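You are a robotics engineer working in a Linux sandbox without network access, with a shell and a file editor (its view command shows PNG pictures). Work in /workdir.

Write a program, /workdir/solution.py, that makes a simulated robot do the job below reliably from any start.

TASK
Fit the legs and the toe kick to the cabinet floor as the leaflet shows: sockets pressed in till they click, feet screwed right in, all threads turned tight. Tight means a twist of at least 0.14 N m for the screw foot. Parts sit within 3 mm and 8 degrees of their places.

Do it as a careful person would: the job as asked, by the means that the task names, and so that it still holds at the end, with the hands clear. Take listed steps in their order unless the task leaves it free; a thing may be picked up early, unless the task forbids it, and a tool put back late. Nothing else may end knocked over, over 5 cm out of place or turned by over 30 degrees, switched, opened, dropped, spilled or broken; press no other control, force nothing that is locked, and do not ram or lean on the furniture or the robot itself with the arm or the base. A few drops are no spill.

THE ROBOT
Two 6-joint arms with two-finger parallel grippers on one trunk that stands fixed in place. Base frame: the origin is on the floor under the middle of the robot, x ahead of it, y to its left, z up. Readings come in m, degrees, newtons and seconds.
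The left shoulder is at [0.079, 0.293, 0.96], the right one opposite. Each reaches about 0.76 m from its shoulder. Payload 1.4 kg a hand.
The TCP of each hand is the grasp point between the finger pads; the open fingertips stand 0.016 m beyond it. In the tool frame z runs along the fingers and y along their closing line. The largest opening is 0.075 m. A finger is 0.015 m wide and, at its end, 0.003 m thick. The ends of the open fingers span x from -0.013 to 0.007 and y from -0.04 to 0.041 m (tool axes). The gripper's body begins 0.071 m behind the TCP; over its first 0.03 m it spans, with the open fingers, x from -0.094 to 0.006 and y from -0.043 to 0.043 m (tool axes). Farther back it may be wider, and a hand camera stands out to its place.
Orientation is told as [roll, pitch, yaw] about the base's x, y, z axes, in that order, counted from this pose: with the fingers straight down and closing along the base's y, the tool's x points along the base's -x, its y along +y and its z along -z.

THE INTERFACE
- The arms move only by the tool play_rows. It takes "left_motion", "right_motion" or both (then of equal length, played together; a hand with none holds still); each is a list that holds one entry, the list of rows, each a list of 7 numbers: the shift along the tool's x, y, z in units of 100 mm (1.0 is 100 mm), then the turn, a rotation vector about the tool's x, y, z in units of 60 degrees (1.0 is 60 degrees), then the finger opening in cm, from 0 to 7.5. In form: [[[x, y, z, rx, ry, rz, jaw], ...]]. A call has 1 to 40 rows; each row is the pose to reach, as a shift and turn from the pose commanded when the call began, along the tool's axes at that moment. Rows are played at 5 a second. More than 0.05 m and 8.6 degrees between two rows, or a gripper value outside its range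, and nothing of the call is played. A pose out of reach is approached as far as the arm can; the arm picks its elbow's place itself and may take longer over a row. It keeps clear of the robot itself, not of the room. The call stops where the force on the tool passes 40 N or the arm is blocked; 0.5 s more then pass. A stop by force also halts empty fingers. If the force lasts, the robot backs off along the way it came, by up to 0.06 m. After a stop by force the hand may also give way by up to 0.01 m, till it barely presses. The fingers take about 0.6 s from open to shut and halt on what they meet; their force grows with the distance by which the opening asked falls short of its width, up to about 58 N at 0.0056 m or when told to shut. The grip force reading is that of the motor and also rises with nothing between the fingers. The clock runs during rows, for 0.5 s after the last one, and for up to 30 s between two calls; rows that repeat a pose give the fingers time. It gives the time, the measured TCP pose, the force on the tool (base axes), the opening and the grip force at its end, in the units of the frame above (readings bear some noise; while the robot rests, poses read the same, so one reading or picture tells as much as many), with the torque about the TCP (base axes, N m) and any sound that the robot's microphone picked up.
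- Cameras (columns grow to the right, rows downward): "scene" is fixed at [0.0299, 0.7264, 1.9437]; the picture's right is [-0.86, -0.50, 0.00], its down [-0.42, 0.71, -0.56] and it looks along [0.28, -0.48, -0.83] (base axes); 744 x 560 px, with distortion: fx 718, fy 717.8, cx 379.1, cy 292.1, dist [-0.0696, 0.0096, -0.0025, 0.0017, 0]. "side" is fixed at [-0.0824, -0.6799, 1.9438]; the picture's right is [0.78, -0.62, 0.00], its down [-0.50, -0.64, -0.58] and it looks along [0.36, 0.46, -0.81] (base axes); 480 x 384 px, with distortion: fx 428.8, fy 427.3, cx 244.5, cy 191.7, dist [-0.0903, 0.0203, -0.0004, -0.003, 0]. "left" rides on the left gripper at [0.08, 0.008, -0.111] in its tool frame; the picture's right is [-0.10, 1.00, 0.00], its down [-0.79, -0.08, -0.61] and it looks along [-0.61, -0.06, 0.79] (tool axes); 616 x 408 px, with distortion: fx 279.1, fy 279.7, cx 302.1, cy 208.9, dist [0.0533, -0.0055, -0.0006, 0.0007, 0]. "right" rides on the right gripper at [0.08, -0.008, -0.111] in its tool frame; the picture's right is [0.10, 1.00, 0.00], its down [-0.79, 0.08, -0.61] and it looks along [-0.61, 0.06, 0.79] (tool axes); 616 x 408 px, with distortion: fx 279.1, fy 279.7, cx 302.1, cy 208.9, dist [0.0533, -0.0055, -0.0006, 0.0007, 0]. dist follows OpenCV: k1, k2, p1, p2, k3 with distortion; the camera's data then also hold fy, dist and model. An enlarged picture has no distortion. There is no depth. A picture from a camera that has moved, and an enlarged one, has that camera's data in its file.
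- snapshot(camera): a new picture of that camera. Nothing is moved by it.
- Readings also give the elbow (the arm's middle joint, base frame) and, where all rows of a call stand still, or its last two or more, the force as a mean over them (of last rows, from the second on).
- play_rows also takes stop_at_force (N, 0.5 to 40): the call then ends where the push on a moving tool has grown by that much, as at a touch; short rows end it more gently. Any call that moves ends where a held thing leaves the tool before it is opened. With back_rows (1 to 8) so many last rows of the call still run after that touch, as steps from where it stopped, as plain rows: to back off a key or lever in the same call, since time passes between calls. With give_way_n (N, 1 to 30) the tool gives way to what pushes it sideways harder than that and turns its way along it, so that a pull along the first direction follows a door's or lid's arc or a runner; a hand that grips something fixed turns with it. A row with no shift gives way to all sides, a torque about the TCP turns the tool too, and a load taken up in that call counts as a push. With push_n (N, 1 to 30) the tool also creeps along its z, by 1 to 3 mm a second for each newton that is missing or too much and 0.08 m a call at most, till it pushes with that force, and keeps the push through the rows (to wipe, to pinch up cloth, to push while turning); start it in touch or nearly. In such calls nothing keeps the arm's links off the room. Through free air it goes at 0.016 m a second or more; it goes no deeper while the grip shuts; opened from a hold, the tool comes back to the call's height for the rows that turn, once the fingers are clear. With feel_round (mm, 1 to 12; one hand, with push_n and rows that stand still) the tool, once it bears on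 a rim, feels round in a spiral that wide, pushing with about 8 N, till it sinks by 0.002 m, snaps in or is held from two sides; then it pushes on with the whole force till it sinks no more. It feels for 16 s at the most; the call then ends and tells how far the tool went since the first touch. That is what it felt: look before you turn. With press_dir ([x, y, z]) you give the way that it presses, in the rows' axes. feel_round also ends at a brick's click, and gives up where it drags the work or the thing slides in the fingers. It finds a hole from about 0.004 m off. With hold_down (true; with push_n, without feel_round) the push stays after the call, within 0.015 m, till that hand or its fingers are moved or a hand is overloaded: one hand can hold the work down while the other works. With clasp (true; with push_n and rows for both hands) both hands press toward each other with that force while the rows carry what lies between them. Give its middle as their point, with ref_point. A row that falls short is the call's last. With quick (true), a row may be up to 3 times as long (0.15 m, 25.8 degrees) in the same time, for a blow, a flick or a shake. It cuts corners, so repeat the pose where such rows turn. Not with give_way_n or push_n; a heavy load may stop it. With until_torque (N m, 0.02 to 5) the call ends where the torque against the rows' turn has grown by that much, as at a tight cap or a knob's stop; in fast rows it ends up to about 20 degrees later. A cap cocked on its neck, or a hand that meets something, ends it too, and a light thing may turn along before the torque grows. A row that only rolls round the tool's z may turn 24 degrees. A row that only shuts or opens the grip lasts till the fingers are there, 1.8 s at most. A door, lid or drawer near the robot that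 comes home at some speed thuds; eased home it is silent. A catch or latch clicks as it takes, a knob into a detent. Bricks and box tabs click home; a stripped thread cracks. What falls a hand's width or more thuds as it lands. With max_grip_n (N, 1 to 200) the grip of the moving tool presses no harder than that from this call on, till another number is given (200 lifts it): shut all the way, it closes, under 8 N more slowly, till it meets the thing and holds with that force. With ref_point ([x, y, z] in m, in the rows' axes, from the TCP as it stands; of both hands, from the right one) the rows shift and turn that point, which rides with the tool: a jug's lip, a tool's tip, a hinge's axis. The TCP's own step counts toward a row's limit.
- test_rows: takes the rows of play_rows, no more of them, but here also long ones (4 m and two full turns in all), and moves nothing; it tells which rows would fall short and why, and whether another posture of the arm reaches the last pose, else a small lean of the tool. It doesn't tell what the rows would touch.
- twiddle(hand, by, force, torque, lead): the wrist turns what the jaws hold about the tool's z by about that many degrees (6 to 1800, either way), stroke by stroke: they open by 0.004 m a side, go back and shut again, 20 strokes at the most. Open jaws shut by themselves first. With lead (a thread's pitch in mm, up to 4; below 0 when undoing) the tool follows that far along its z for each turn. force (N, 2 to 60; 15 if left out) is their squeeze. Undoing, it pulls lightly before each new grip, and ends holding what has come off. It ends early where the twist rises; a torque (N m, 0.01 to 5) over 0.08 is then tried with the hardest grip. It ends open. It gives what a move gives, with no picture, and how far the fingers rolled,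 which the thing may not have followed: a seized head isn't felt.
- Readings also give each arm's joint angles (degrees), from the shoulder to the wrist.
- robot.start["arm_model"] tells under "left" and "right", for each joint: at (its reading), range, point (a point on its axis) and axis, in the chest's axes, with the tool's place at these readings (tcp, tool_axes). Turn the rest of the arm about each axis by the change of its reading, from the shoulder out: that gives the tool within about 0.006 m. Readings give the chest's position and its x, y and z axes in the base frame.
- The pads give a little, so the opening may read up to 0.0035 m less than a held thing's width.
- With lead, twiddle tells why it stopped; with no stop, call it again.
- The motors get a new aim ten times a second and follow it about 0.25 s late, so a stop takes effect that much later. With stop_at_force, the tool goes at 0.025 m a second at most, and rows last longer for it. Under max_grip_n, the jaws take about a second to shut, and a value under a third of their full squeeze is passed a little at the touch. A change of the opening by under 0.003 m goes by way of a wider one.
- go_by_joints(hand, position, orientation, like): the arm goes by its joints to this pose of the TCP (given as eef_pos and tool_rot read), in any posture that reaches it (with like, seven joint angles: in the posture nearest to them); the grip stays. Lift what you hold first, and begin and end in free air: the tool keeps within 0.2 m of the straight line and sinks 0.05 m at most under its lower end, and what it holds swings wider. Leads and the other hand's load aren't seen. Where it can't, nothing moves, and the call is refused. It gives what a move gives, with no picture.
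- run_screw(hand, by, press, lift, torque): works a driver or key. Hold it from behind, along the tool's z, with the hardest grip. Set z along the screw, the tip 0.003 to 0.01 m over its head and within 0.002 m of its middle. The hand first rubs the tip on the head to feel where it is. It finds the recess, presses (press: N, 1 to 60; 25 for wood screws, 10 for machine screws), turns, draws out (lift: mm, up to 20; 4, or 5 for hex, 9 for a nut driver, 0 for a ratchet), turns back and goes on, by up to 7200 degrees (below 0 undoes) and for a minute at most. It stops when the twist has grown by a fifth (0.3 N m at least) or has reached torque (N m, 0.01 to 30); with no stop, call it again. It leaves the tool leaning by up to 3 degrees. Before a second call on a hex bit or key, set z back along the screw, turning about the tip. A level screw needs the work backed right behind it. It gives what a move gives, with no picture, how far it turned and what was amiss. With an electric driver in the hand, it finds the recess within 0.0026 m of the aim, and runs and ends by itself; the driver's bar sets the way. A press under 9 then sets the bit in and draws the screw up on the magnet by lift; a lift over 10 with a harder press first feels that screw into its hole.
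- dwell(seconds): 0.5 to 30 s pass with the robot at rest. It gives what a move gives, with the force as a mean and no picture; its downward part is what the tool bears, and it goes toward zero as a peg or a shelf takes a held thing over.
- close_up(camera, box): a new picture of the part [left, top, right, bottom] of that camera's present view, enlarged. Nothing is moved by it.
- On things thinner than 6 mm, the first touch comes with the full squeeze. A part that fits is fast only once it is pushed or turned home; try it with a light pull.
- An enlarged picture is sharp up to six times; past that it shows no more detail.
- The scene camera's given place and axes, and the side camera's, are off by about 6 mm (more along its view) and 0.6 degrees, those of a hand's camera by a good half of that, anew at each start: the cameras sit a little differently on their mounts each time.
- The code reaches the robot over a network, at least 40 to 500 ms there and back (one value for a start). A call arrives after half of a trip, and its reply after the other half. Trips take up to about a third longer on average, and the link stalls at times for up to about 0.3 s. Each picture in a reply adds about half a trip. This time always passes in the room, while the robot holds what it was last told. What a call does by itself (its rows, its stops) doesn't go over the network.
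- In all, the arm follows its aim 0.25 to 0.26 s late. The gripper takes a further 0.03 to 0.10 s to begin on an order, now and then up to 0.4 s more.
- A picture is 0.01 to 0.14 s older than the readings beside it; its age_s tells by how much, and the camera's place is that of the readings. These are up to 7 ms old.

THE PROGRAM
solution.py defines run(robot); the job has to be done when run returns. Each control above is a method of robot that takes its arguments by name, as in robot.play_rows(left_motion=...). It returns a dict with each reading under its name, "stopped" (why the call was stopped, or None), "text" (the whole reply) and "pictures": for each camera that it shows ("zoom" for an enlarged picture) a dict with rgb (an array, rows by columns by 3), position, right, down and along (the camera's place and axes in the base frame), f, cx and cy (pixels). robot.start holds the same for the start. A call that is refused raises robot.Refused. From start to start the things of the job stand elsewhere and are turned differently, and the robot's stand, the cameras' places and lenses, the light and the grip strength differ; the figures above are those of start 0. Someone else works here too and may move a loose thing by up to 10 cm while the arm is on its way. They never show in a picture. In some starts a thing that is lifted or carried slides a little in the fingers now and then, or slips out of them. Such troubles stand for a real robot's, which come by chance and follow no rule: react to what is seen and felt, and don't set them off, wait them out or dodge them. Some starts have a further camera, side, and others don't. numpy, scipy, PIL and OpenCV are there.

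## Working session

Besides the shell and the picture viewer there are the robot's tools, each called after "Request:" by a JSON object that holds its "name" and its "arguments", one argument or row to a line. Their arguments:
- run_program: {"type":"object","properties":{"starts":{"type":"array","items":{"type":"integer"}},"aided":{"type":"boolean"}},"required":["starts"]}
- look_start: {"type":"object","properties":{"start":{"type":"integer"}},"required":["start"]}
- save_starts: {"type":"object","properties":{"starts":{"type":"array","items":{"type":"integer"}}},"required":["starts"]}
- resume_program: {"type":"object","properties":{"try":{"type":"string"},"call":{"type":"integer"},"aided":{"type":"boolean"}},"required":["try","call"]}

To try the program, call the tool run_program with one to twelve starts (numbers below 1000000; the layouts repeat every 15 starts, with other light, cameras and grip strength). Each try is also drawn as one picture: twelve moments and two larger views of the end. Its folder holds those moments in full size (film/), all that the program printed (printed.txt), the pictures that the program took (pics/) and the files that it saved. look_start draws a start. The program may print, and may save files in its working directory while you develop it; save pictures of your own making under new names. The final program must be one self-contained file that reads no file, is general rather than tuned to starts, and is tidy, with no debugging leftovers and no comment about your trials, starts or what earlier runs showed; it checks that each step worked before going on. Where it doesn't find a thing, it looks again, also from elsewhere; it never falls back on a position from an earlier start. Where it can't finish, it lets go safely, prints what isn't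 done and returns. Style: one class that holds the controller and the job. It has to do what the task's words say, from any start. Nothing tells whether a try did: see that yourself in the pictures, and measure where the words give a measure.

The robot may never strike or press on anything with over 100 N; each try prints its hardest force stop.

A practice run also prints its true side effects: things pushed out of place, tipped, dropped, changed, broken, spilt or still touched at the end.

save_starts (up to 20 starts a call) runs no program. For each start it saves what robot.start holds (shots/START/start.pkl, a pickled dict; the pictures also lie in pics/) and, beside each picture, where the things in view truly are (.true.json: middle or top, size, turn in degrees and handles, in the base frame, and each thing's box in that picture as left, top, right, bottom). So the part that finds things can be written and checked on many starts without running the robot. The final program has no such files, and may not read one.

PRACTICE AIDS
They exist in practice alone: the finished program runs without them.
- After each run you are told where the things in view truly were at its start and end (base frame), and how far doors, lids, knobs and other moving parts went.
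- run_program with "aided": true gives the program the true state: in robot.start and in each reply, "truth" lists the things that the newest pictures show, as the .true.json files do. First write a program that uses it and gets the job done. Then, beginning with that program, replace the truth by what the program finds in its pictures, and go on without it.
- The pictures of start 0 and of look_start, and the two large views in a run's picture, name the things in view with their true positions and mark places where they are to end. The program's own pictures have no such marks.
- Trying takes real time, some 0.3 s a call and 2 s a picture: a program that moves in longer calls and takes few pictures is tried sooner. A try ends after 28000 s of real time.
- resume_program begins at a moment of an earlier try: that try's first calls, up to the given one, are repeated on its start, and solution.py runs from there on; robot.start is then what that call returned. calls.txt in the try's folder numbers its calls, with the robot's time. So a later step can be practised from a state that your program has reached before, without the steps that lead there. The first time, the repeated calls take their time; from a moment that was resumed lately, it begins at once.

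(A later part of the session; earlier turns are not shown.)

```bash
cd /workdir && cat src/l_handle.py src/m_job.py
```

```text
    # -------------------------------------------------------------------------------------- taking and leaving

    def prospects(self, kind, tilted, fitting, without, reserved):
        """Where a part in the hand may go, with the cost from there on; and the cost onward from each grasp.

        It goes to an open leg if it is for fitting now, or to a free spot from which it is taken anew.
        """
        bodies, alike = self.bodies(*without), like_turns(kind)
        goals = np.array([level(*LEGS[leg], kind.seat) for leg in self.open_legs(kind.name)])
        goal_costs = 6.0 * (goals[:, 0, 3] < 0)
        direct = np.min([folded(kind, grasp_table(self.arms, kind, goal, bodies, kind.entry - kind.seat + HOVER)) + cost
                         for goal, cost in zip(goals, goal_costs)], 0)
        reserved = [*reserved, *((leg, 85 * MM) for leg in LEGS), *(((KICK_READY[0, 3], y), 60 * MM) for y in (-0.04, 0.04))]
        rests, tables, risks = [], [], []
        for number, spot in enumerate(staging_spots(self.bodies(), self.grounds(), reserved)):
            for tilt in kind.tilts[:2 if tilted and number < 7 else 1]:
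                for yaw in YAWS[::2] if tilt else YAWS[:1]:
                    rest = level(*spot, yaw) @ resting(kind, tilt)
                    if distances(carry(shift(z=12 * MM) @ rest, kind.shape.corners), bodies).min() > 10 * MM:
                        table = grasp_table(self.arms, kind, rest, bodies)
                        for turn in range(1 if tilt and kind.name == "socket" else direct.shape[1]):
                            rests.append(rest @ spin(2, YAWS[turn]))
                            tables.append(folded(kind, np.roll(table, -turn, 1)))
                            risks.append(6.0 * (kind.name == "tube" and not tilt))
        if not rests:
            raise RuntimeError("there is no free spot on the bench")
        held, rest_costs = staging_costs(direct, np.array(tables), np.array(risks))
        if not fitting:
            goal_costs, rest_costs = goal_costs + np.inf, np.minimum(rest_costs, 10 * STAGING)
            held = (np.array(tables) + rest_costs[:, None, None, None, None]).min(0)
        goals, rests = ((np.array(poses)[:, None] @ alike).reshape(-1, 4, 4) for poses in (goals, rests))
        return SimpleNamespace(held=np.tile(held, (1, len(alike), 1, 1)), goals=goals, rests=rests,
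                               goal_costs=np.repeat(goal_costs, len(alike)), rest_costs=np.repeat(rest_costs, len(alike)))

    def rise_for(self, thing):
        """How far a thing has to be lifted to be free."""
        on_leg = np.linalg.norm(LEGS - thing.pose[:2, 3], axis=1).min() < 10 * MM
        return max(RISE, (thing.kind.entry + HOVER - thing.pose[2, 3]) * on_leg)

    def best_grasp(self, thing, prospects, without=(), near=None):
        """The best way to take a part; where an arm is given as near, one that differs little from how that stands."""
        kind, bodies = thing.kind, self.bodies(thing, *without)
        poses = grasps(kind.name)[0]
        table = grasp_table(self.arms, kind, thing.pose, bodies, self.rise_for(thing)) + prospects.held
        table += self.random.uniform(0, min(self.setbacks, 4), table.shape[:3] + (1,))
        for number, arm in enumerate(self.arms):
            if arm is near:
                table[number] += 1.5 * (3 - np.einsum("ij,...ij", self.pose(arm)[:3, :3], (thing.pose @ poses)[..., :3, :3])) * 4
            elif near or np.abs(arm.aim - self.park_joints(arm)).max() < 3 * DEG:
                table[number] += 5 if near else 1
        best = np.unravel_index(table.argmin(), table.shape)
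        grasp = SimpleNamespace(cost=table[best], arm=self.arms[best[0]], pose=poses[best[1:]], width=kind.width, firm=True)
        if np.isinf(grasp.cost) and np.isfinite(prospects.rest_costs).any():
            grasp = stretched_grasp(self.arms, thing, bodies, self.random)
        grasp.thing, grasp.prospects = thing, prospects
        return grasp

    def plan(self, parts, fitting, without=(), reserved=()):
        """The best grasp of any of these parts of one kind, or None."""
        tilted = any(lean(part.pose) > 30 * DEG for part in parts)
        prospects = self.prospects(parts[0].kind, tilted, fitting, [*without, *parts[:len(parts) == 1]], reserved)
        best = min((self.best_grasp(part, prospects, without) for part in parts), key=lambda grasp: grasp.cost)
        return best if np.isfinite(best.cost) else None

    def look_closely(self, arm, thing):
        """Measures a resting thing anew with the camera of the hand that is over it."""
        corners = carry(thing.pose, thing.kind.shape.corners)
        fit = self.refit([self.photo(arm.name, corners, 0.3)], thing, 4 * MM)
        if not fit or fit.score < LIKELY:
            fits = (fit, self.refit([self.photo(arm.name, corners, 1.0)], thing, 10 * MM))
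            fit = max(filter(None, fits), key=lambda one: one.score, default=None)
        if not fit:
            self.doubts.append(middle_of(thing))
            self.forget(thing)
            raise RuntimeError(f"the {thing.kind.name} isn't where it was seen")
        thing.pose = fit.pose

    def go_over(self, grasp):
        grasp.arm.gap = min(grasp.width + SPARE, OPEN)
        self.travel(grasp.arm, joints_for(grasp.arm, shift(z=self.rise_for(grasp.thing)) @ grasp.thing.pose @ grasp.pose)[0])

    def fetch(self, grasp):
        """Goes to a part, looks at it, and takes it with the grasp that then seems best. Gives that grasp."""
        thing = grasp.thing
        for _ in range(3):
            self.go_over(grasp)
            arm = grasp.arm
            self.look_closely(arm, thing)
            grasp = self.best_grasp(thing, grasp.prospects, near=arm)
            if np.isinf(grasp.cost):
                raise RuntimeError(f"the {thing.kind.name} can't be reached where it lies")
            if grasp.arm is arm and np.linalg.norm(to_twist(inverse(self.pose(arm)) @ thing.pose @ grasp.pose)[3:]) < 25 * DEG:
                break
        self.go_over(grasp)
        self.close_on(grasp.arm, thing, thing.pose @ grasp.pose, grasp.width)
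        self.move(grasp.arm, shift(z=self.rise_for(thing)) @ thing.pose @ grasp.pose, 0.4)
        self.regard_load(grasp.arm)
        return grasp

    def close_on(self, arm, thing, hand, width):
        """Brings the open hand down to a pose at a thing, and grips the thing."""
        self.trim(arm)
        self.move(arm, shift(z=0.7 * RISE) @ hand)
        self.trim(arm, 0.7)
        self.move(arm, hand, 0.35)
        if self.settle(arm, 1.5 * MM) > 7 * MM:
            raise RuntimeError(f"the hand didn't get down to the {thing.kind.name}")
        self.set_gap(arm, 0, max_grip_n=200)
        self.forget(thing)
        if not -4.5 * MM < self.width(arm) - width < 2.5 * MM:
            raise RuntimeError(f"the fingers didn't close on the {thing.kind.name}")
        arm.load = SimpleNamespace(kind=thing.kind, grip=inverse(self.pose(arm)) @ thing.pose, width=self.width(arm), origin=thing.pose)

    def holds(self, arm):
        return arm.load is not None and abs(self.width(arm) - arm.load.width) < 6 * MM

    def regard_load(self, arm, also=np.zeros((0, 3))):
        """Measures how a part sits in the hand, in a picture that also shows some points. Gives that picture."""
        load = arm.load
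        if not self.holds(arm):
            raise RuntimeError(f"the {load.kind.name} has left the hand")
        view = self.photo(arm.name, np.vstack([carry(self.load_pose(arm), load.kind.shape.corners), also]))
        best = None
        for scale in (1, 3):
            fit = fit_shape([view], load.kind.shape, self.load_pose(arm), held_spread(load, scale), starts=3 * scale)
            best = fit if fit and (not best or fit.score > best.score) else best
            if best and best.score > SURE:
                break
        if not best or best.score < FOUND:
            raise RuntimeError(f"the {load.kind.name} isn't seen in the hand")
        load.grip = inverse(self.pose(arm)) @ best.pose
        return view

    def load_joints(self, arm, pose):
        """Joint angles that bring the load to a pose."""
        return joints_for(arm, pose @ inverse(arm.load.grip))[0]

    def bear(self, arm, pose, force):
        """Aims the load at a pose and bears down on it with a force."""
        order = self.load_joints(arm, pose) + self.leaning(arm, -UP * force, pose[:3, 3])
        stopped = self.play(arm, np.array([order, order]))
        if not self.holds(arm):
            raise RuntimeError(f"the {arm.load.kind.name} has left the hand")
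        return stopped

    def release(self, arm, rise):
        """Eases off, opens the fingers and rises."""
        self.play(arm, arm.joints[None])
        hand, arm.load = true_pose(arm, arm.aim), None
        self.set_gap(arm, self.width(arm) + SPARE + 2 * MM)
        self.move(arm, shift(z=rise) @ hand, 0.5)

    def best_place(self, arm, poses, costs, rise):
        """The cost and the pose of the best of some places for the load."""
        usable = np.isfinite(costs)
        costs = costs[usable] + pose_costs(arm, poses[usable] @ inverse(arm.load.grip), arm.load.width + SPARE, self.bodies(), rise, 25 * DEG)
        return (costs.min(), poses[usable][costs.argmin()]) if len(costs) else (np.inf, None)

    def set_down(self, arm, prospects):
        """Sets the load down on the best free spot, or else where it came from."""
        cost, rest = self.best_place(arm, prospects.rests, np.minimum(prospects.rest_costs, 10 * STAGING), RISE)
        rest, kind = rest if np.isfinite(cost) else arm.load.origin, arm.load.kind
        self.travel(arm, self.load_joints(arm, shift(z=RISE) @ rest))
        self.regard_load(arm)
        self.trim(arm)
        self.move(arm, shift(z=8 * MM) @ rest @ inverse(arm.load.grip), 0.4)
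        self.trim(arm, 0.7)
        self.move(arm, shift(z=-1 * MM) @ rest @ inverse(arm.load.grip), 0.06)
        self.bear(arm, shift(z=-3 * MM) @ rest, 2)
        thing = SimpleNamespace(kind=kind, pose=shift(*(self.load_pose(arm) - rest)[:2, 3]) @ rest)
        self.loose.append(thing)
        self.release(arm, RISE)
        self.look_closely(arm, thing)

    # ------------------------------------------------------------------------------------------------ the legs

    def advance(self, name):
        """Brings one part of a kind to its leg, or does what has to come before that."""
        legs = LEGS[self.open_legs(name)]
        strays = [thing for thing in self.loose if thing.kind.name in LEG_PARTS
                  and np.linalg.norm(legs - middle_of(thing)[:2], axis=1).min() < 70 * MM]
        parts = strays[:1] or self.things(name)
        if not parts:
            self.doubts = []
            raise RuntimeError(f"no {name} is to be seen")
        fitting = parts[0].kind.name == name
        grasp = self.plan(parts, fitting)
        if not grasp or not grasp.firm:
            blocker = self.find_blocker(parts, legs, fitting, grasp.cost - 8 if grasp else np.inf)
            if blocker and blocker.kind.large:
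                return self.stand_kick()
            if blocker:
                grasp = self.plan([blocker], False, reserved=[(middle_of(part), 0.17) for part in parts]) or grasp
        if not grasp:
            raise RuntimeError(f"no {parts[0].kind.name} can be brought to its place")
        grasp = self.fetch(grasp)
        self.deliver(grasp.arm, grasp.prospects, grasp.firm)

    def find_blocker(self, parts, legs, fitting, cost):
        """The loose thing without which one of these parts could be handled for less than this cost, or None."""
        places = np.vstack([[middle_of(part) for part in parts], np.c_[legs, [FLOOR_TOP] * len(legs)]])
        others = [thing for thing in self.loose if thing.kind.name != "holder" and all(thing is not part for part in parts)
                  and apart(thing.pose, KICK_READY) > 20 * MM]
        others.sort(key=lambda thing: distances(places, [(thing.kind.shape, thing.pose)], 0.3).min())
        plans = [self.plan(parts, fitting, [other]) for other in others[:4]]
        costs = [plan.cost + 8 * other.kind.large if plan else np.inf for plan, other in zip(plans, others)]
        if costs and min(costs) < cost:
            return others[np.argmin(costs)]
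        return others[self.random.integers(min(len(others), 1 + self.setbacks, 4))] if others and np.isinf(cost) else None

    def deliver(self, arm, prospects, firm):
        """Fits the part in the hand where it can go straight to a leg; else sets it down."""
        kind = arm.load.kind
        for _ in range(3 * firm):
            cost, goal = self.best_place(arm, prospects.goals, prospects.goal_costs, kind.entry - kind.seat + HOVER)
            if np.isinf(cost) or cost > self.best_place(arm, prospects.rests, prospects.rest_costs, RISE)[0] + 4:
                break
            leg = int(np.linalg.norm(LEGS - goal[:2, 3], axis=1).argmin())
            entry = self.take_aim(arm, leg, shift(z=kind.entry - kind.seat) @ goal)
            if entry is not None and self.feel_in(arm, entry):
                return self.leave_on_leg(arm, leg)
            self.move(arm, shift(z=kind.entry + HOVER - self.load_pose(arm)[2, 3]) @ true_pose(arm, arm.aim), 0.4)
        self.set_down(arm, prospects)

    def take_aim(self, arm, leg, entry):
        """Brings a part over its leg and sees both in one picture. Gives the pose in which it should enter, or None
        if it has slid in the fingers so far that the hand can't bring it there."""
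        kind = arm.load.kind
        support = self.fitted.get(({"tube": "socket", "clip": "tube", "foot": "tube"}.get(kind.name), leg))
        shape, pose = (support.kind.shape, support.pose) if support else (LEG_HOLES, shift(*LEGS[leg]))
        self.travel(arm, self.load_joints(arm, shift(z=HOVER) @ entry))
        view = self.regard_load(arm, carry(pose, shape.corners))
        spread = np.r_[np.array([2.5, 2.5, 0.2]) * MM, np.array([1, 1, 0] if kind.entry > 0.1 else [0.1, 0.1, 0.5]) * DEG + 1e-4]
        fit = fit_shape([view], shape, pose, spread, [(kind.shape, self.load_pose(arm)), *self.screens(support)])
        if fit and fit.score < FOUND:
            raise RuntimeError("the leg isn't where it was seen")
        if fit:
            entry = shift(*(carry(fit.pose, [(0, 0, kind.entry - pose[2, 3])])[0] - entry[:3, 3])[:2]) @ entry
        cost = pose_costs(arm, (shift(z=kind.seat - kind.entry) @ entry @ inverse(arm.load.grip))[None], arm.load.width,
                          self.bodies(), kind.entry - kind.seat, 25 * DEG)
        self.trim(arm)
        return entry if np.isfinite(cost[0]) else None

    def tap(self, arm, pose, force):
        """Lowers the load onto a pose and bears on it lightly. Tells where it got to from there."""
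        path = np.array([self.load_joints(arm, shift(z=height * MM) @ pose) for height in (10, 10, 7, 4, 1.5, -2, -5)])
        stopped = self.play(arm, path[:4])
        self.trim(arm, 0.6)
        stopped = stopped or self.play(arm, path[4:] + np.outer((0, 0.5, 1), self.leaning(arm, -UP * force, pose[:3, 3])))
        if not self.holds(arm) or (stopped and "reach" not in stopped):
            raise RuntimeError(f"the {arm.load.kind.name} was stopped over its leg: {stopped}")
        return self.load_pose(arm)[:3, 3] - pose[:3, 3]

    def feel_in(self, arm, entry):
        """Taps wherever the opening most likely is, until the part sinks in and goes home. Tells whether it did."""
        offsets = np.moveaxis(np.mgrid[-20:21, -20:21], 0, -1) * 0.25 * MM
        squares = (offsets ** 2).sum(-1) / MM ** 2
        belief, heights, drift = np.exp(-squares / 2) + 0.03 * np.exp(-squares / 12), [], np.zeros(2)
        for _ in range(12):
            aim = offsets.reshape(-1, 2)[ndimage.gaussian_filter(belief, 3.2).argmax()]
            rim = np.clip(np.median(heights) + 1 * MM, -2 * MM, 4 * MM) if heights else 0.0
            reached = self.tap(arm, shift(*aim - drift, rim) @ entry, 5 if arm.load.kind.name == "socket" else 3) + (*aim - drift, rim)
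            sunk = reached[2] < np.median([-0.7 * MM, *heights]) - 1.3 * MM
            if sunk and self.push_home(arm, shift(*reached[:2]) @ entry):
                return True
            heights.append(reached[2])
            drift = np.clip(drift + 0.4 * (reached[:2] - aim), -3 * MM, 3 * MM)
            belief *= 1 - 0.9 / (1 + np.exp((np.linalg.norm(offsets - reached[:2], axis=-1) - 1 * MM) / (0.2 * MM)))
        return False

    def push_home(self, arm, entry):
        """Presses a socket in until it clicks, or slides another part down as far as it goes. Tells whether it got there."""
        kind = arm.load.kind
        if kind.name == "socket":
            self.clicked = False
            for force in (8, 14, 19, 24, 29, 33):
                stopped = self.bear(arm, shift(z=-6 * MM) @ entry, force)
                if self.clicked or stopped or (force > 12 and self.load_pose(arm)[2, 3] > kind.entry - 2 * MM):
                    break
            return self.clicked or self.load_pose(arm)[2, 3] < kind.seat + 1 * MM
        seat = shift(z=kind.seat - kind.entry) @ entry
        if kind.name == "clip":
            seat = level(*(self.fitted["tube", int(np.linalg.norm(LEGS - seat[:2, 3], axis=1).argmin())].pose[:2, 3] + seat[:2, 3]) / 2, kind.seat)
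        way = blend(entry, seat, np.linspace(0, 1, 3 + int((kind.entry - kind.seat) / (8 * MM)))[1:])
        self.play(arm, self.load_joints(arm, way) + self.leaning(arm, -UP * 2, seat[:3, 3]))
        for force, turn in ((4, 0), (7, 4), (7, -4), (10, 0)):
            self.bear(arm, shift(z=-2 * MM) @ seat @ spin(2, turn * DEG), force)
            if self.load_pose(arm)[2, 3] < kind.seat + 2.5 * MM:
                return True
        return False

    def leave_on_leg(self, arm, leg):
        """Lets go of a part on its leg, a clip with its tab turned exactly to the front, and checks how it sits."""
        kind = arm.load.kind
        for _ in range(3 * (kind.name == "clip")):
            self.play(arm, arm.joints[None])
            self.regard_load(arm)
            here = self.load_pose(arm)
            if abs(heading(here)) < 0.8 * DEG:
                break
            self.play(arm, self.load_joints(arm, here @ spin(2, -heading(here)))[None])
        part = SimpleNamespace(kind=kind, pose=level(*self.load_pose(arm)[:2, 3], kind.seat, heading(self.load_pose(arm))))
        self.release(arm, max(RISE, kind.entry - kind.seat + HOVER))
        view = self.photo(arm.name, carry(part.pose, kind.shape.corners), 0.3)
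        fit = fit_shape([view], kind.shape, part.pose, np.r_[np.array([1.5, 1.5, 3]) * MM, np.array([1, 1, 3]) * DEG], self.screens())
        if not fit or fit.score < FOUND:
            raise RuntimeError(f"the {kind.name} isn't seen on its leg")
        part.pose = fit.pose
        self.note_on_leg(part, leg, 5 * MM)

    def screw_arc(self, foot):
        """The arm that can turn a foot farthest in one stroke, its grasp, and the middle and the angle of the stroke."""
        kind, choices = foot.kind, []
        for arm, pitch in itertools.product(self.arms, np.arange(0, 56, 5) * DEG):
            grasp = grasp_poses(kind.grip * UP, 0, pitch, BACKS[0] * np.sin(pitch))
            base = carry(arm.stand, [arm.links.base])[0]
            yaws = np.arctan2(*(foot.pose[:2, 3] - base[:2])[::-1]) + np.arange(115, -116, -5) * DEG
            costs = pose_costs(arm, rigid(about(2, yaws), (*foot.pose[:2, 3], FOOT_HOME)) @ grasp, OPEN, self.bodies(foot),
                               kind.seat - FOOT_HOME, margin=(6 * MM, 5 * DEG))
            for run in ndimage.find_objects(ndimage.label(np.isfinite(costs))[0]):
                stroke = min(np.ptp(yaws[run]), np.pi)
                merit = stroke * (1 - 0.6 * pitch) - 2 * (len(arm.sightings) < 5)
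                if stroke > 17 * DEG:
                    choices.append(SimpleNamespace(arm=arm, grasp=grasp, foot=foot, middle=yaws[run].mean(), stroke=stroke, merit=merit))
        if not choices:
            raise RuntimeError("no hand can turn the foot")
        return max(choices, key=lambda choice: choice.merit)

    def arc_joints(self, arc, turns, heights):
        """Joint angles for the hand at a foot, turned clockwise from the middle of its stroke, with the foot at some heights."""
        places = np.r_[arc.axis, 0] + np.multiply.outer(heights, UP)
        return joints_for(arc.arm, rigid(about(2, arc.middle - np.asarray(turns)), places) @ arc.grasp)[0]

    def screw(self, leg):
        """Screws a foot in with a light grip by as much as the pictures show to be left, then tightens it with a hard one."""
        foot = self.fitted["foot", leg]
        arc = self.screw_arc(foot)
        arm, arc.axis, arc.arm.gap, tight = arc.arm, foot.pose[:2, 3], OPEN, False
        self.travel(arm, self.arc_joints(arc, 0, foot.kind.seat + 30 * MM))
        for _ in range(10):
            height = self.see_foot(arm, foot)
            if not hasattr(foot, "home"):
                foot.home = np.clip(height - foot.kind.seat, -3 * MM, 3 * MM) + FOOT_HOME
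            left = (height - foot.home) / THREAD_PITCH * 2 * np.pi
            if tight and height < foot.home + 2.5 * MM:
                return self.tight.add(leg)
            arc.axis = (foot.pose[:2, 3] + LEGS[leg]) / 2
            self.trim(arm)
            self.follow(arm, self.arc_joints(arc, 0, height + np.array([20, 8, 0]) * MM))
            self.trim(arm, 0.5)
            if left > 50 * DEG and not tight:
                height = self.spin_foot(arc, height, left)
            else:
                tight = self.tighten(arc, height)
                foot.home -= 0.6 * MM * (not tight)
            self.follow(arm, self.arc_joints(arc, 0, np.linspace(height, foot.kind.seat + 30 * MM, 4)))
        raise RuntimeError("the foot doesn't come right in and tight")

    def see_foot(self, arm, foot):
        """Measures a foot on its tube, and tells the height of its lower end."""
        view = self.photo(arm.name, carry(foot.pose, FOOT.corners), 0.5)
        spread = np.r_[np.array([3, 3, 3]) * MM, 1.5 * DEG, 1.5 * DEG, 1e-4]
        fits = [fit_shape([view], FOOT, level(*foot.pose[:2, 3], z), spread, self.screens(foot), 2)
                for z in np.linspace(FOOT_HOME, foot.kind.seat, 3)]
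        fit = max(filter(None, fits), key=lambda one: one.merit, default=None)
        if not fit or fit.score < FOUND:
            self.fitted = {key: part for key, part in self.fitted.items() if part is not foot}
            raise RuntimeError("the foot isn't seen on its tube")
        foot.pose = level(*carry(fit.pose, [foot.kind.grip * UP])[0, :2], fit.pose[2, 3])
        return fit.pose[2, 3]

    def swing(self, arc, start, end, heights, lead=0.0):
        """Turns the hand about the foot's axis."""
        count = 2 + int(abs(end - start) / (14 * DEG))
        self.follow(arc.arm, self.arc_joints(arc, np.linspace(start, end, count), np.linspace(*heights, count)) + lead, quick=True)

    def grip_foot(self, arm, force):
        self.set_gap(arm, 0, max_grip_n=force)
        if abs(self.width(arm) - KINDS["foot"].width) > 5 * MM:
            raise RuntimeError("the fingers didn't close on the foot")

    def open_hand(self, arm):
        self.play(arm, arm.joints[None])
        self.set_gap(arm, OPEN)

    def spin_foot(self, arc, height, angle):
        """Turns a foot in by an angle, stroke by stroke, with a grip that slips at the stop. Tells how high it should be then."""
        strokes = int(np.ceil(angle / arc.stroke))
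        arm, half, now = arc.arm, angle / strokes / 2, 0.0
        for _ in range(strokes):
            self.swing(arc, now, -half, (height, height))
            self.grip_foot(arm, 14)
            lower = height - THREAD_PITCH * half / np.pi
            self.swing(arc, -half, half, (height - 1 * MM, lower - 1 * MM))
            now, height, stalled = half, lower, self.reading[f"{arm.name}_torque"][2] > 0.2
            self.open_hand(arm)
            if stalled:
                break
        self.swing(arc, now, 0.0, (height, height))
        return height

    def tighten(self, arc, height):
        """Twists a foot with the hardest grip, a little farther each time. Tells whether it stood the twist."""
        arm, tight = arc.arm, False
        turns = np.arange(-1, 1, 4 * DEG / min(arc.stroke / 2, 35 * DEG)) * min(arc.stroke / 2, 35 * DEG)
        self.swing(arc, 0.0, turns[0], (height, height))
        self.grip_foot(arm, 200)
        for turn in turns[1:]:
            self.follow(arm, self.arc_joints(arc, [turn], height - 1 * MM))
            tight = self.reading[f"{arm.name}_torque"][2] > TIGHT
            if tight:
                break
        self.open_hand(arm)
        self.swing(arc, turn, 0.0, (height, height))
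        return tight
```

```bash
cd /workdir && cat src/n_kick.py src/z_run.py build.sh dev/common.py dev/full.py tools/mock.py
```

```text
    # -------------------------------------------------------------------------------------------- the toe kick

    def kick_grasp(self, kick, goal):
        """The arm and the grasp, at the middle of the toe kick's upper edge, that best take it to a goal. To reach it
        the hand may lean across it; it rights itself in the fingers. Gives the leaning grasp and the righted one."""
        side, pitch, tilt = np.array(list(itertools.product((-90, 90), range(-20, 41, 5), range(0, 37, 3)))).T * DEG
        edge, upright = shift(-kick.kind.width / 2, 0, kick.kind.grip), grasp_poses(np.zeros(3), side, pitch, BACKS[0])
        leaning, righted = edge @ spin(1, -tilt) @ upright, edge @ upright
        costs = np.array([pose_costs(arm, kick.pose @ leaning, KICK_GAP, self.bodies(kick), askew=45 * DEG)
                          + pose_costs(arm, goal @ righted, KICK_GAP, self.bodies(kick)) + (tilt / (8 * DEG)) ** 2 + 3 * pitch ** 2
                          for arm in self.arms])
        costs += self.random.uniform(0, min(self.setbacks, 3), costs.shape)
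        number, best = np.unravel_index(costs.argmin(), costs.shape)
        if np.isinf(costs.min()):
            raise RuntimeError("the toe kick can't be reached")
        return self.arms[number], leaning[best], righted[best]

    def take_kick(self, goal, rise):
        if not self.things("toe kick"):
            raise RuntimeError("the toe kick isn't to be seen standing")
        kick = self.things("toe kick")[0]
        arm, leaning, righted = self.kick_grasp(kick, goal)
        arm.gap = KICK_GAP
        self.travel(arm, joints_for(arm, shift(z=RISE) @ kick.pose @ leaning)[0])
        self.look_closely(arm, kick)
        hand = kick.pose @ leaning
        self.close_on(arm, kick, hand, kick.kind.width)
        arm.load.grip = inverse(righted)
        arm.trail = arm.trail + self.leaning(arm, UP * KICK_WEIGHT, hand[:3, 3])
        self.move(arm, shift(z=rise) @ hand, 0.25)
        return arm

    def regard_kick(self, arm):
        """Measures how the toe kick hangs in the hand: with the hand's camera, then against the floor with the fixed ones."""
        self.regard_load(arm)
        views = [self.photo(name, carry(self.load_pose(arm), KICK.corners), 0.05) for name in self.stands]
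        spread = np.r_[[1.5 * MM] * 3, [0.7 * DEG] * 3]
        fit = fit_shape(views, KICK, self.load_pose(arm), spread, finger_screens(self.pose(arm), self.width(arm)) + self.screens())
        if fit and fit.score > FOUND:
            arm.load.grip = inverse(self.pose(arm)) @ fit.pose

    def put_kick(self, arm):
        """Stands the toe kick in the hand on the floor, in front of the legs."""
        self.travel(arm, self.load_joints(arm, shift(z=30 * MM) @ KICK_READY))
        self.trim(arm)
        self.regard_kick(arm)
        self.move(arm, shift(z=12 * MM) @ KICK_READY @ inverse(arm.load.grip), 0.2)
        self.settle(arm, 1.5 * MM)
        self.move(arm, shift(z=-1 * MM) @ KICK_READY @ inverse(arm.load.grip), 0.06)
        self.bear(arm, shift(z=-2 * MM) @ KICK_READY, KICK_WEIGHT)
        kick = SimpleNamespace(kind=arm.load.kind, pose=level(*self.load_pose(arm)[:2, 3], FLOOR_TOP, heading(self.load_pose(arm))))
        self.loose.append(kick)
        arm.trail = arm.trail - self.leaning(arm, UP * KICK_WEIGHT, self.pose(arm)[:3, 3])
        self.release(arm, RISE)
        self.look_closely(arm, kick)

    def stand_kick(self):
        self.put_kick(self.take_kick(KICK_READY, RISE))

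    def see_tabs(self, views):
        """Where the middle between the clips' tabs is."""
        tabs = []
        for leg in FRONT_LEGS:
            clip = self.fitted["clip", leg]
            fit = fit_shape(views, CLIP, clip.pose, np.r_[0.7 * MM, 0.7 * MM, 0.1 * MM, 1e-3, 1e-3, 3 * DEG], self.screens(clip))
            clip.pose = fit.pose if fit and fit.score > LIKELY else clip.pose
            tabs.append(carry(clip.pose, [(-37.1 * MM, 0, 0)])[0])
        return np.mean(tabs, 0)

    def hang_kick(self):
        """Leans the toe kick against the clips' tabs, with its channels over them, and slides it down."""
        if not any(apart(kick.pose, KICK_READY) < 15 * MM for kick in self.things("toe kick")):
            return self.stand_kick()
        for arm in self.arms:
            self.park(arm)
        self.follow_floor()
        tabs = self.see_tabs([self.photo(name, carry(shift(*LEGS[leg], 46 * MM), CLIP.corners), 0.5) for leg in FRONT_LEGS for name in self.stands])
        home = shift(tabs[0], tabs[1], FLOOR_TOP)
        arm = self.take_kick(KICK_HOME, 38 * MM)
        for number, offset in enumerate(np.array([0, 2, -2, 0, 4, -4, 1, -1]) * MM):
            over = shift(y=offset, z=38 * MM) @ home
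            for look in (number % 3 == 0, False):
                self.move(arm, shift(x=-13 * MM) @ over @ inverse(arm.load.grip), 0.3)
                self.settle(arm, 0.8 * MM, 3)
                if look:
                    self.regard_kick(arm)
            if self.slide_kick(arm, over):
                break
        else:
            raise RuntimeError("the toe kick doesn't go down on the tabs")
        kick = SimpleNamespace(kind=arm.load.kind, pose=level(*self.load_pose(arm)[:2, 3], FLOOR_TOP))
        self.loose.append(kick)
        arm.trail = arm.trail - self.leaning(arm, UP * KICK_WEIGHT, self.pose(arm)[:3, 3])
        self.release(arm, RISE + 20 * MM)
        self.park(arm)
        self.follow_floor()
        views = [self.photo(name, carry(kick.pose, KICK.corners), 0.05) for name in self.stands]
        fit = fit_shape(views, KICK, kick.pose, np.r_[3 * MM, 3 * MM, 0.3 * MM, 0.1 * DEG, 1 * DEG, 1 * DEG], self.screens(kick))
        if not fit or fit.score < FOUND or np.abs((carry(fit.pose, KICK.corners) - carry(KICK_HOME, KICK.corners))[:16:2]).max() > 4 * MM:
            raise RuntimeError("the toe kick isn't in its place")
        kick.pose, self.kick_hung = fit.pose, True

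    def slide_kick(self, arm, over):
        """Presses the toe kick's back lightly against the tabs and lowers it. Tells whether it got down to the floor."""
        push = self.leaning(arm, np.array([1.5, 0, 0]), over[:3, 3])
        self.follow(arm, self.load_joints(arm, blend(shift(x=-13 * MM) @ over, over, np.linspace(0.2, 1, 5))))
        self.follow(arm, self.load_joints(arm, over) + np.outer((0.3, 0.6, 1), push))
        start, down = over, self.leaning(arm, -UP * 2, self.pose(arm)[:3, 3])
        for drop, least in ((14 * MM, 8 * MM), (42 * MM, 33 * MM)):
            end = shift(z=-drop) @ over
            self.follow(arm, self.load_joints(arm, blend(start, end, np.linspace(0.15, 1, 7))) + push + down)
            start = end
            if self.load_pose(arm)[2, 3] > over[2, 3] - least:
                self.follow(arm, self.load_joints(arm, blend(self.load_pose(arm), over, np.linspace(0, 1, 4))))
                return False
        return True

    # ------------------------------------------------------------------------------------------------- the job

    def prepare(self):
        """Clears the fixed cameras' view, finds the floor and the leaflet, and learns the arms' errors."""
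        for arm in self.arms:
            self.park(arm)
            self.renew_order(arm)
        if "leaflet" not in self.fixtures:
            self.find_floor()
            self.find_leaflet()
        for arm in self.arms:
            if len(arm.sightings) < 5:
                self.calibrate(arm)
        self.ready = True

    def let_go(self, arm):
        """After a setback: sets down what the hand still holds, or just opens it, and rises clear."""
        if self.holds(arm) and not hasattr(arm.load, "troubled"):
            arm.load.troubled, kind = True, arm.load.kind
            height = 60 * MM if kind.large else kind.entry + HOVER
            self.move(arm, shift(z=max(height - self.load_pose(arm)[2, 3], 5 * MM)) @ self.pose(arm), 0.3)
            if kind.large:
                self.put_kick(arm)
            else:
                self.set_down(arm, self.prospects(kind, True, False, (), ()))
        arm.load = None
        if self.pose(arm)[2, 3] < 0.17:
            self.play(arm, arm.joints[None])
            self.set_gap(arm, max(arm.gap, self.width(arm) + SPARE))
            self.follow(arm, self.rows_along(arm, way_up(arm.links, arm.aim, 0.18 - self.pose(arm)[2, 3], 0), 0.5))

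    def still_to_do(self):
        steps = [f"{len(self.open_legs(name))} x {name}" for name in LEG_PARTS if self.open_legs(name)]
        steps += [f"{len(LEGS) - len(self.tight)} x screwing a foot tight"] * (len(self.tight) < len(LEGS))
        return steps + ["the toe kick"] * (not self.kick_hung)

    def next_step(self):
        """Does the next thing in the leaflet's order."""
        slack = [leg for name, leg in self.fitted if name == "foot" and leg not in self.tight]
        names = [name for name in LEG_PARTS if self.open_legs(name)]
        if slack:
            self.screw(slack[0])
        elif names:
            self.advance(names[0])
        else:
            self.hang_kick()

    def work(self):
        """Works through the job; after each setback it lets go, looks at everything anew and goes on from there."""
        steps = 0
        while self.still_to_do() and self.setbacks <= MOST_SETBACKS and steps < MOST_STEPS:
            try:
                if self.surveyed:
                    steps += 1
                    self.next_step()
                else:
                    for arm in self.arms:
                        self.let_go(arm)
                    if not self.ready:
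                        self.prepare()
                    self.survey()
                    self.surveyed = True
            except (RuntimeError, ValueError, self.robot.Refused) as trouble:
                self.setbacks, self.surveyed = self.setbacks + 1, False
                print(f"Setback: {trouble}.")
        for arm in self.arms:
            for step in (self.let_go, self.let_go, self.park):
                try:
                    step(arm)
                except (RuntimeError, ValueError, self.robot.Refused) as trouble:
                    print(f"While clearing the {arm.name} hand: {trouble}.")
        print(f"Not done: {', '.join(self.still_to_do())}." if self.still_to_do() else "The legs and the toe kick are fitted.")


def run(robot):
    CabinetFitter(robot).work()
#!/bin/bash
# build.sh [dev file]: joins the sources to solution.py
cd /workdir
if [ -n "$1" ]; then cat src/[a-y]_*.py dev/common.py "$1" > solution.py; else cat src/[a-z]_*.py > solution.py; fi
cat src/[a-y]_*.py > lib.py
python3 -m py_compile solution.py


import pickle, time, os, glob, sys, traceback
np.set_printoptions(precision=2, suppress=True, linewidth=250)
def mmdeg(t): return (np.asarray(t) * np.r_[[1000] * 3, [1 / DEG] * 3]).round(1)
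SHARED = {**{n: v for n, v in globals().items() if isinstance(v, SimpleNamespace)}, **{'kind ' + n: k for n, k in KINDS.items()}}
def shape_name(shape): return next((n for n, v in SHARED.items() if v is shape), '?')
class Saver(pickle.Pickler):
    def persistent_id(s, o): return next((n for n, v in SHARED.items() if v is o), None) if isinstance(o, SimpleNamespace) else None
class Loader(pickle.Unpickler):
    def persistent_load(s, n): return SHARED[n]
class Counted:
    def __init__(s, robot): s.__dict__.update(r=robot, n=0)
    def __getattr__(s, k):
        a = getattr(s.r, k)
        if k in ('start', 'Refused'): return a
        def f(**kw): s.__dict__['n'] += 1; return a(**kw)
        return f
DEV = None
_fit_shape = fit_shape
def fit_shape(views, shape, guess, spread, screens=(), starts=4):
    fit = _fit_shape(views, shape, guess, spread, screens, starts)
    who = sys._getframe(1); names = []
    while who and len(names) < 3:
        if not who.f_code.co_name.startswith('<') and who.f_code.co_name != 'wrapped': names.append(who.f_code.co_name)
        who = who.f_back
    if DEV and names[0] not in ('search_view', 'check_open_legs', 'find_leaflet') and 'survey' not in names[:2]:
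        DEV.fits += 1
        d = None if not fit else mmdeg(np.r_[fit.pose[:3, 3] - guess[:3, 3], to_twist(fit.pose @ inverse(guess))[3:]])
        DEV.say(f'  fit{DEV.fits} {names[0]}<{names[1]} {shape_name(shape)} v{[v.number for v in views]}', *(() if not fit else ('moved', d, 'at', mmdeg(to_twist(fit.pose)), 'score %.2f n %d' % (fit.score, fit.count))))
        Saver(DEV.fitfile).dump(dict(n=DEV.fits, who=names, shape=shape, guess=guess, spread=spread, screens=list(screens), starts=starts, views=[v.number for v in views], fit=fit)); DEV.fitfile.flush()
    return fit
class Dev(CabinetFitter):
    KEEP = ('stands', 'arms', 'fixtures', 'loose', 'fitted', 'tight', 'kick_hung', 'doubts', 'floor_seen', 'surveyed', 'setbacks', 'random', 'ready')
    def __init__(s, robot):
        global DEV
        DEV = s; s.logfile = open('log.txt', 'w'); s.fitfile = open('fits.pkl', 'wb'); s.viewfile = open('views.pkl', 'wb'); s.statefile = open('states.pkl', 'wb')
        s.fits = s.nviews = 0; s.t0 = time.time(); s.active = None
        super().__init__(Counted(robot))
    def say(s, *a): print('#%d %.1f' % (s.robot.n, s.reading['time_s']), *a, file=s.logfile, flush=True)
    def photo(s, name, *a, **k):
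        v = super().photo(name, *a, **k); s.nviews += 1; v.number = s.nviews
        d = {k: x for k, x in vars(v).items() if k not in ('rgb', 'blurs')}; d['jpg'] = cv2.imencode('.jpg', v.rgb, [cv2.IMWRITE_JPEG_QUALITY, 96, cv2.IMWRITE_JPEG_SAMPLING_FACTOR, cv2.IMWRITE_JPEG_SAMPLING_FACTOR_444])[1]; d['time'] = s.reading['time_s']
        Saver(s.viewfile).dump(d); s.viewfile.flush(); s.say(f'  view{v.number} {name}'); return v
    def call(s, control, **a):
        r = super().call(control, **a); s.last = (control, a, r)
        if control != 'play_rows': s.tell(s.arms[HANDS.index(a['hand'])])
        return r
    def play(s, arm, path, **o):
        r = super().play(arm, path, **o); s.tell(arm); return r
    def tell(s, arm):
        control, a, r = s.last; h = arm.name; R = s.reading
        extra = {k: R[k] for k in R if not k.startswith(('left', 'right', 'chest', 'stop')) and k not in ('text', 'pictures', 'time_s', 'truth')}
        who = sys._getframe(2); names = []
        while who and len(names) < 2:
            if who.f_code.co_name not in ('follow', 'play', 'wrapped', 'call'): names.append(who.f_code.co_name)
            who = who.f_back
        P = s.load_pose(arm) if arm.load else s.pose(arm); A = true_pose(arm, arm.aim)
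        s.say('   ', h[0], '<'.join(names), len(a.get(h + '_motion', [[]])[0]), 'load' if arm.load else 'tcp', (P[:3, 3] * 1000).round(1), 'off', mmdeg(np.r_[s.pose(arm)[:3, 3] - A[:3, 3], to_twist(s.pose(arm) @ inverse(A))[3:]]),
              'F', np.array(R[h + '_force']), 'T', np.array(R[h + '_torque']), 'gap %.1f' % (s.width(arm) * 1000), R[h + '_finger_force'], 'q', (arm.joints / DEG).round().astype(int), 'e', ((arm.sent - arm.joints) / DEG).round(2), *([f'!! {r} {extra}'] if r or extra else []))
    def save(s):
        Saver(s.statefile).dump((s.robot.n, {k: getattr(s, k) for k in s.KEEP if hasattr(s, k)})); s.statefile.flush()
    def next_step(s):
        s.save(); s.say('STEP', s.still_to_do()[0], 'real %.0f cpu %.0f' % (time.time() - s.t0, time.process_time()))
        super().next_step()
    def survey(s):
        s.save(); super().survey()
        s.say('SURVEY', [(t.kind.name, *(middle_of(t) * 1000).round().astype(int).tolist(), round(lean(t.pose) / DEG)) for t in s.loose], 'fitted', list(s.fitted), 'leaflet', mmdeg(to_twist(s.fixtures['leaflet'][1])))
    def calibrate(s, arm):
        super().calibrate(arm); e = arm.errors
        s.say('CALIB', arm.name, len(arm.sightings), 'zeros', e[ZEROS] / DEG, 'stand', mmdeg(e[STAND]), 'mount', mmdeg(e[MOUNT]))
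    def close_on(s, arm, thing, hand, width):
        s.say('GRASP', arm.name, thing.kind.name, (middle_of(thing) * 1000).round(), 'pitch %.0f' % (180 - lean(hand) / DEG), 'joints', (joints_for(arm, hand)[0] / DEG).round())
        super().close_on(arm, thing, hand, width)
def noted(name):
    plain = getattr(Dev, name)
    def wrapped(s, *a, **k):
        try: r = plain(s, *a, **k)
        except Exception as e:
            if not hasattr(e, 'told'): e.told = True; s.say('TROUBLE in', name, repr(e), [f.name + ':%d' % f.lineno for f in traceback.extract_tb(e.__traceback__) if f.name != 'wrapped'])
            raise
        if name in ('feel_in', 'push_home', 'tighten', 'slide_kick', 'tap'): s.say('RESULT' if name != 'tap' else '  tap', name, r if name != 'tap' else (r * 1000).round(1))
        return r
    setattr(Dev, name, wrapped)
for _n in 'feel_in push_home tighten slide_kick tap next_step survey prepare let_go'.split(): noted(_n)
def unpickled(fn):
    f = open(fn, 'rb')
    while True:
        try: yield Loader(f).load()
        except EOFError: return
def resumed(robot, run, call):
    """the fitter as it was at this call of an earlier try"""
    n = int(run.split('start')[1]); now = robot.start; robot.start = pickle.load(open(f'/workdir/shots/{n % 15}/start.pkl', 'rb')) if not os.path.exists(f'/workdir/runs/{run}/start.pkl') else pickle.load(open(f'/workdir/runs/{run}/start.pkl', 'rb'))
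    s = Dev(robot); s.reading = now; s.robot.__dict__['n'] = call
    vars(s).update([state for k, state in unpickled(f'/workdir/runs/{run}/states.pkl') if k == call][-1]); return s
MOST_SETBACKS = 5
def run(robot):
    pickle.dump(robot.start, open('start.pkl', 'wb'))
    s = Dev(robot); s.work(); s.save(); print('t', s.reading['time_s'], 'real %.0f cpu %.0f' % (time.time() - s.t0, time.process_time()))
"""Runs the planner through a layout with perfect sight and touch.  mock.py N [arm shift mm] [leaflet x]"""
import sys,time,os,traceback; sys.path.insert(0,'/workdir/tools')
from world import *
import lib
class Refused(Exception): pass
def perfect(views,shape,guess,spread,screens=(),starts=4): return SimpleNamespace(pose=guess.copy(),score=0.9,count=999,merit=0.9)
lib.fit_shape=perfect
class Mock(CabinetFitter):
    def __init__(s,n,dx=None,leaf=0.29,verbose=False):
        start=pickle.load(open(f'/workdir/shots/{n}/start.pkl','rb')); super().__init__(SimpleNamespace(start=start,Refused=Refused))
        s.reading=dict(start); s.reading['stopped']=None; s.cmd={h:s.read_pose(h) for h in HANDS}; s.n=n; s.leaf=leaf; s.dx=dx; s.next_width=0; s.verbose=verbose
        s.calls=s.pics=0; s.trace=[]; s.turned=0; s.worst=(1,None); s.truth=None; s.where=''
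    def call(s,control,**a):
        s.calls+=1; s.reading['time_s']+=0.8
        for arm in s.arms:
            h=arm.name
            if control=='go_by_joints' and a['hand']==h:
                s.cmd[h]=rigid(Rotation.from_euler('xyz',a['orientation'],degrees=True).as_matrix()@FINGERS_DOWN,a['position'])
            elif f'{h}_motion' in a:
                rows=np.array(a[f'{h}_motion'][0]); s.reading['time_s']+=0.2*len(rows)
                P=s.cmd[h]@from_twist(np.c_[rows[:,:3]/10,rows[:,3:6]*60*DEG]); st=to_twist(inverse(np.vstack([[s.cmd[h]],P[:-1]]))@P); k=3 if a.get('quick') else 1
                assert np.linalg.norm(st[:,:3],axis=1).max()<0.05*k and np.linalg.norm(st[:,3:],axis=1).max()<8.6*DEG*k and 0<=rows[:,6].min() and rows[:,6].max()<=7.5,(st,rows)
                s.cmd[h]=P[-1]; s.reading[f'{h}_finger_gap']=max(rows[-1,6]/100,s.next_width*(rows[-1,6]==0))
                q,stretch=backward(arm.links,P); room=min((q-arm.links.limits[:,0]).min(),(arm.links.limits[:,1]-q).min())
                if room<-1*DEG or stretch.min()<-0.001: s.note('LIMIT %s %.0f %.0f'%(s.where,room/DEG,stretch.min()*1000))
                own=own_clearance(arm,q,hand_balls(arm,s.width(arm))).min()
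                if own<0: s.note('SELF %s %.0f'%(s.where,own*1000))
                if arm.load: 
                    own=own_clearance(arm,q,load_balls(arm.load)).min()
                    if own<0: s.note('LOADSELF %s %.0f'%(s.where,own*1000))
                if s.truth:
                    c=clearance(arm,q,hand_balls(arm,max(s.width(arm),0)),s.bodies(*s.ignore)).min()
                    if c<-0.001 and s.where not in('bear',): s.note('HIT %s %.0f'%(s.where,c*1000))
            s.reading[f'{h}_eef_pos']=s.cmd[h][:3,3]; s.reading[f'{h}_tool_rot']=Rotation.from_matrix(s.cmd[h][:3,:3]@FINGERS_DOWN).as_euler('xyz',degrees=True)
            s.note_joints(arm,backward(arm.links,s.read_pose(h))[0])
    ignore=()
    def note(s,t):
        if not s.trace or s.trace[-1].split()[:2]!=t.split()[:2]:
            s.trace.append(t)
            if s.verbose: print('  %.0f cpu %.0f'%(s.reading['time_s'],time.process_time()),t,flush=True)
    def leaning(s,*a,**k): return np.zeros(6)
    def photo(s,name,points=None,margin=0.15):
        s.pics+=1; s.reading['time_s']+=0.4; return SimpleNamespace(pose=s.camera_pose(name),name=name)
    def find_floor(s):
        fn=f'/workdir/tools/found{s.n}.pkl'
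        if os.path.exists(fn):
            F=pickle.load(open(fn,'rb')); s.things0=[SimpleNamespace(kind=KINDS[k],pose=P) for k,P in F['things']]
            for arm,old in zip(s.arms,F['arms']):
                arm.stand=old.stand
                if s.dx is None: arm.errors=old.errors
        else:
            f,s.things0=world(s.n)
            for arm,old in zip(s.arms,f.arms): arm.stand=old.stand
        if s.dx is not None:
            for arm in s.arms: arm.errors[STAND.start]=s.dx*MM
        s.stands={k:s.arms[0].stand@v for k,v in s.stands.items()}
    def find_leaflet(s): s.fixtures['leaflet']=(LEAFLET_ROOM,shift(s.leaf))
    def sight_holes(s,arm): s.photo(arm.name); arm.sightings.append(0)
    def follow_floor(s): pass
    def check_open_legs(s,views): pass
    def spot_things(s,views):
        if not s.truth: s.truth=True; s.loose=s.things0
    def close_on(s,arm,thing,hand,width):
        s.next_width=width; s.ignore=(thing,); s.where='close'
        z=-hand[:3,2]; s.note('%s%s(%.0f,%.0f)p%.0f'%(arm.name[0].upper(),thing.kind.name,*(middle_of(thing)[:2]*1000),np.arccos(z[2])/DEG))
        super().close_on(arm,thing,hand,width); s.ignore=(); s.where=''
    def set_down(s,arm,prospects):
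        super().set_down(arm,prospects); s.note('down(%.0f,%.0f)t%.0f'%(*(middle_of(s.loose[-1])[:2]*1000),lean(s.loose[-1].pose)/DEG))
    def release(s,arm,rise):
        s.ignore=tuple(s.loose[-1:]); s.where='release'; super().release(arm,rise); s.ignore=(); s.where=''
    def bear(s,*a): s.where='bear'; super().bear(*a); s.where=''
    def feel_in(s,arm,entry):
        s.reading['time_s']+=14; s.move(arm,shift(z=arm.load.kind.seat-arm.load.kind.entry)@entry@inverse(arm.load.grip))
        s.note('leg%d p%.0f'%(np.linalg.norm(LEGS-entry[:2,3],axis=1).argmin(),np.arccos(-s.pose(arm)[2,2])/DEG)); return True
    def screw(s,leg):
        foot=s.fitted['foot',leg]; arc=s.screw_arc(foot); s.ignore=(foot,); s.where='screw'
        s.note('screw%s %.0f p%.0f'%(arc.arm.name[0].upper(),arc.stroke/DEG,180-lean(arc.grasp)/DEG)); super().screw(leg); s.ignore=(); s.where=''
    def see_foot(s,arm,foot): s.photo(arm.name); return foot.pose[2,3]
    def grip_foot(s,arm,force): s.next_width=0.054; super().grip_foot(arm,force); s.reading[arm.name+'_torque']=[0,0,0.5*(force>99)]
    def spin_foot(s,arc,h,a): arc.foot.pose[2,3]=super().spin_foot(arc,h,a); return arc.foot.pose[2,3]
if __name__=='__main__':
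    dx=None if len(sys.argv)<3 or sys.argv[2]=='own' else float(sys.argv[2]); leaf=float(sys.argv[3]) if len(sys.argv)>3 else 0.29
    lib.MOST_SETBACKS=3
    for n in map(int,sys.argv[1].split(',')):
        t=time.process_time(); m=Mock(n,dx,leaf,verbose=',' not in sys.argv[1])
        try: m.work()
        except Exception: traceback.print_exc()
        print('==',n,'sim %.0f cpu %.0f calls %d pics %d'%(m.reading['time_s'],time.process_time()-t,m.calls,m.pics),' '.join(m.trace) if not m.verbose else '',flush=True)
```

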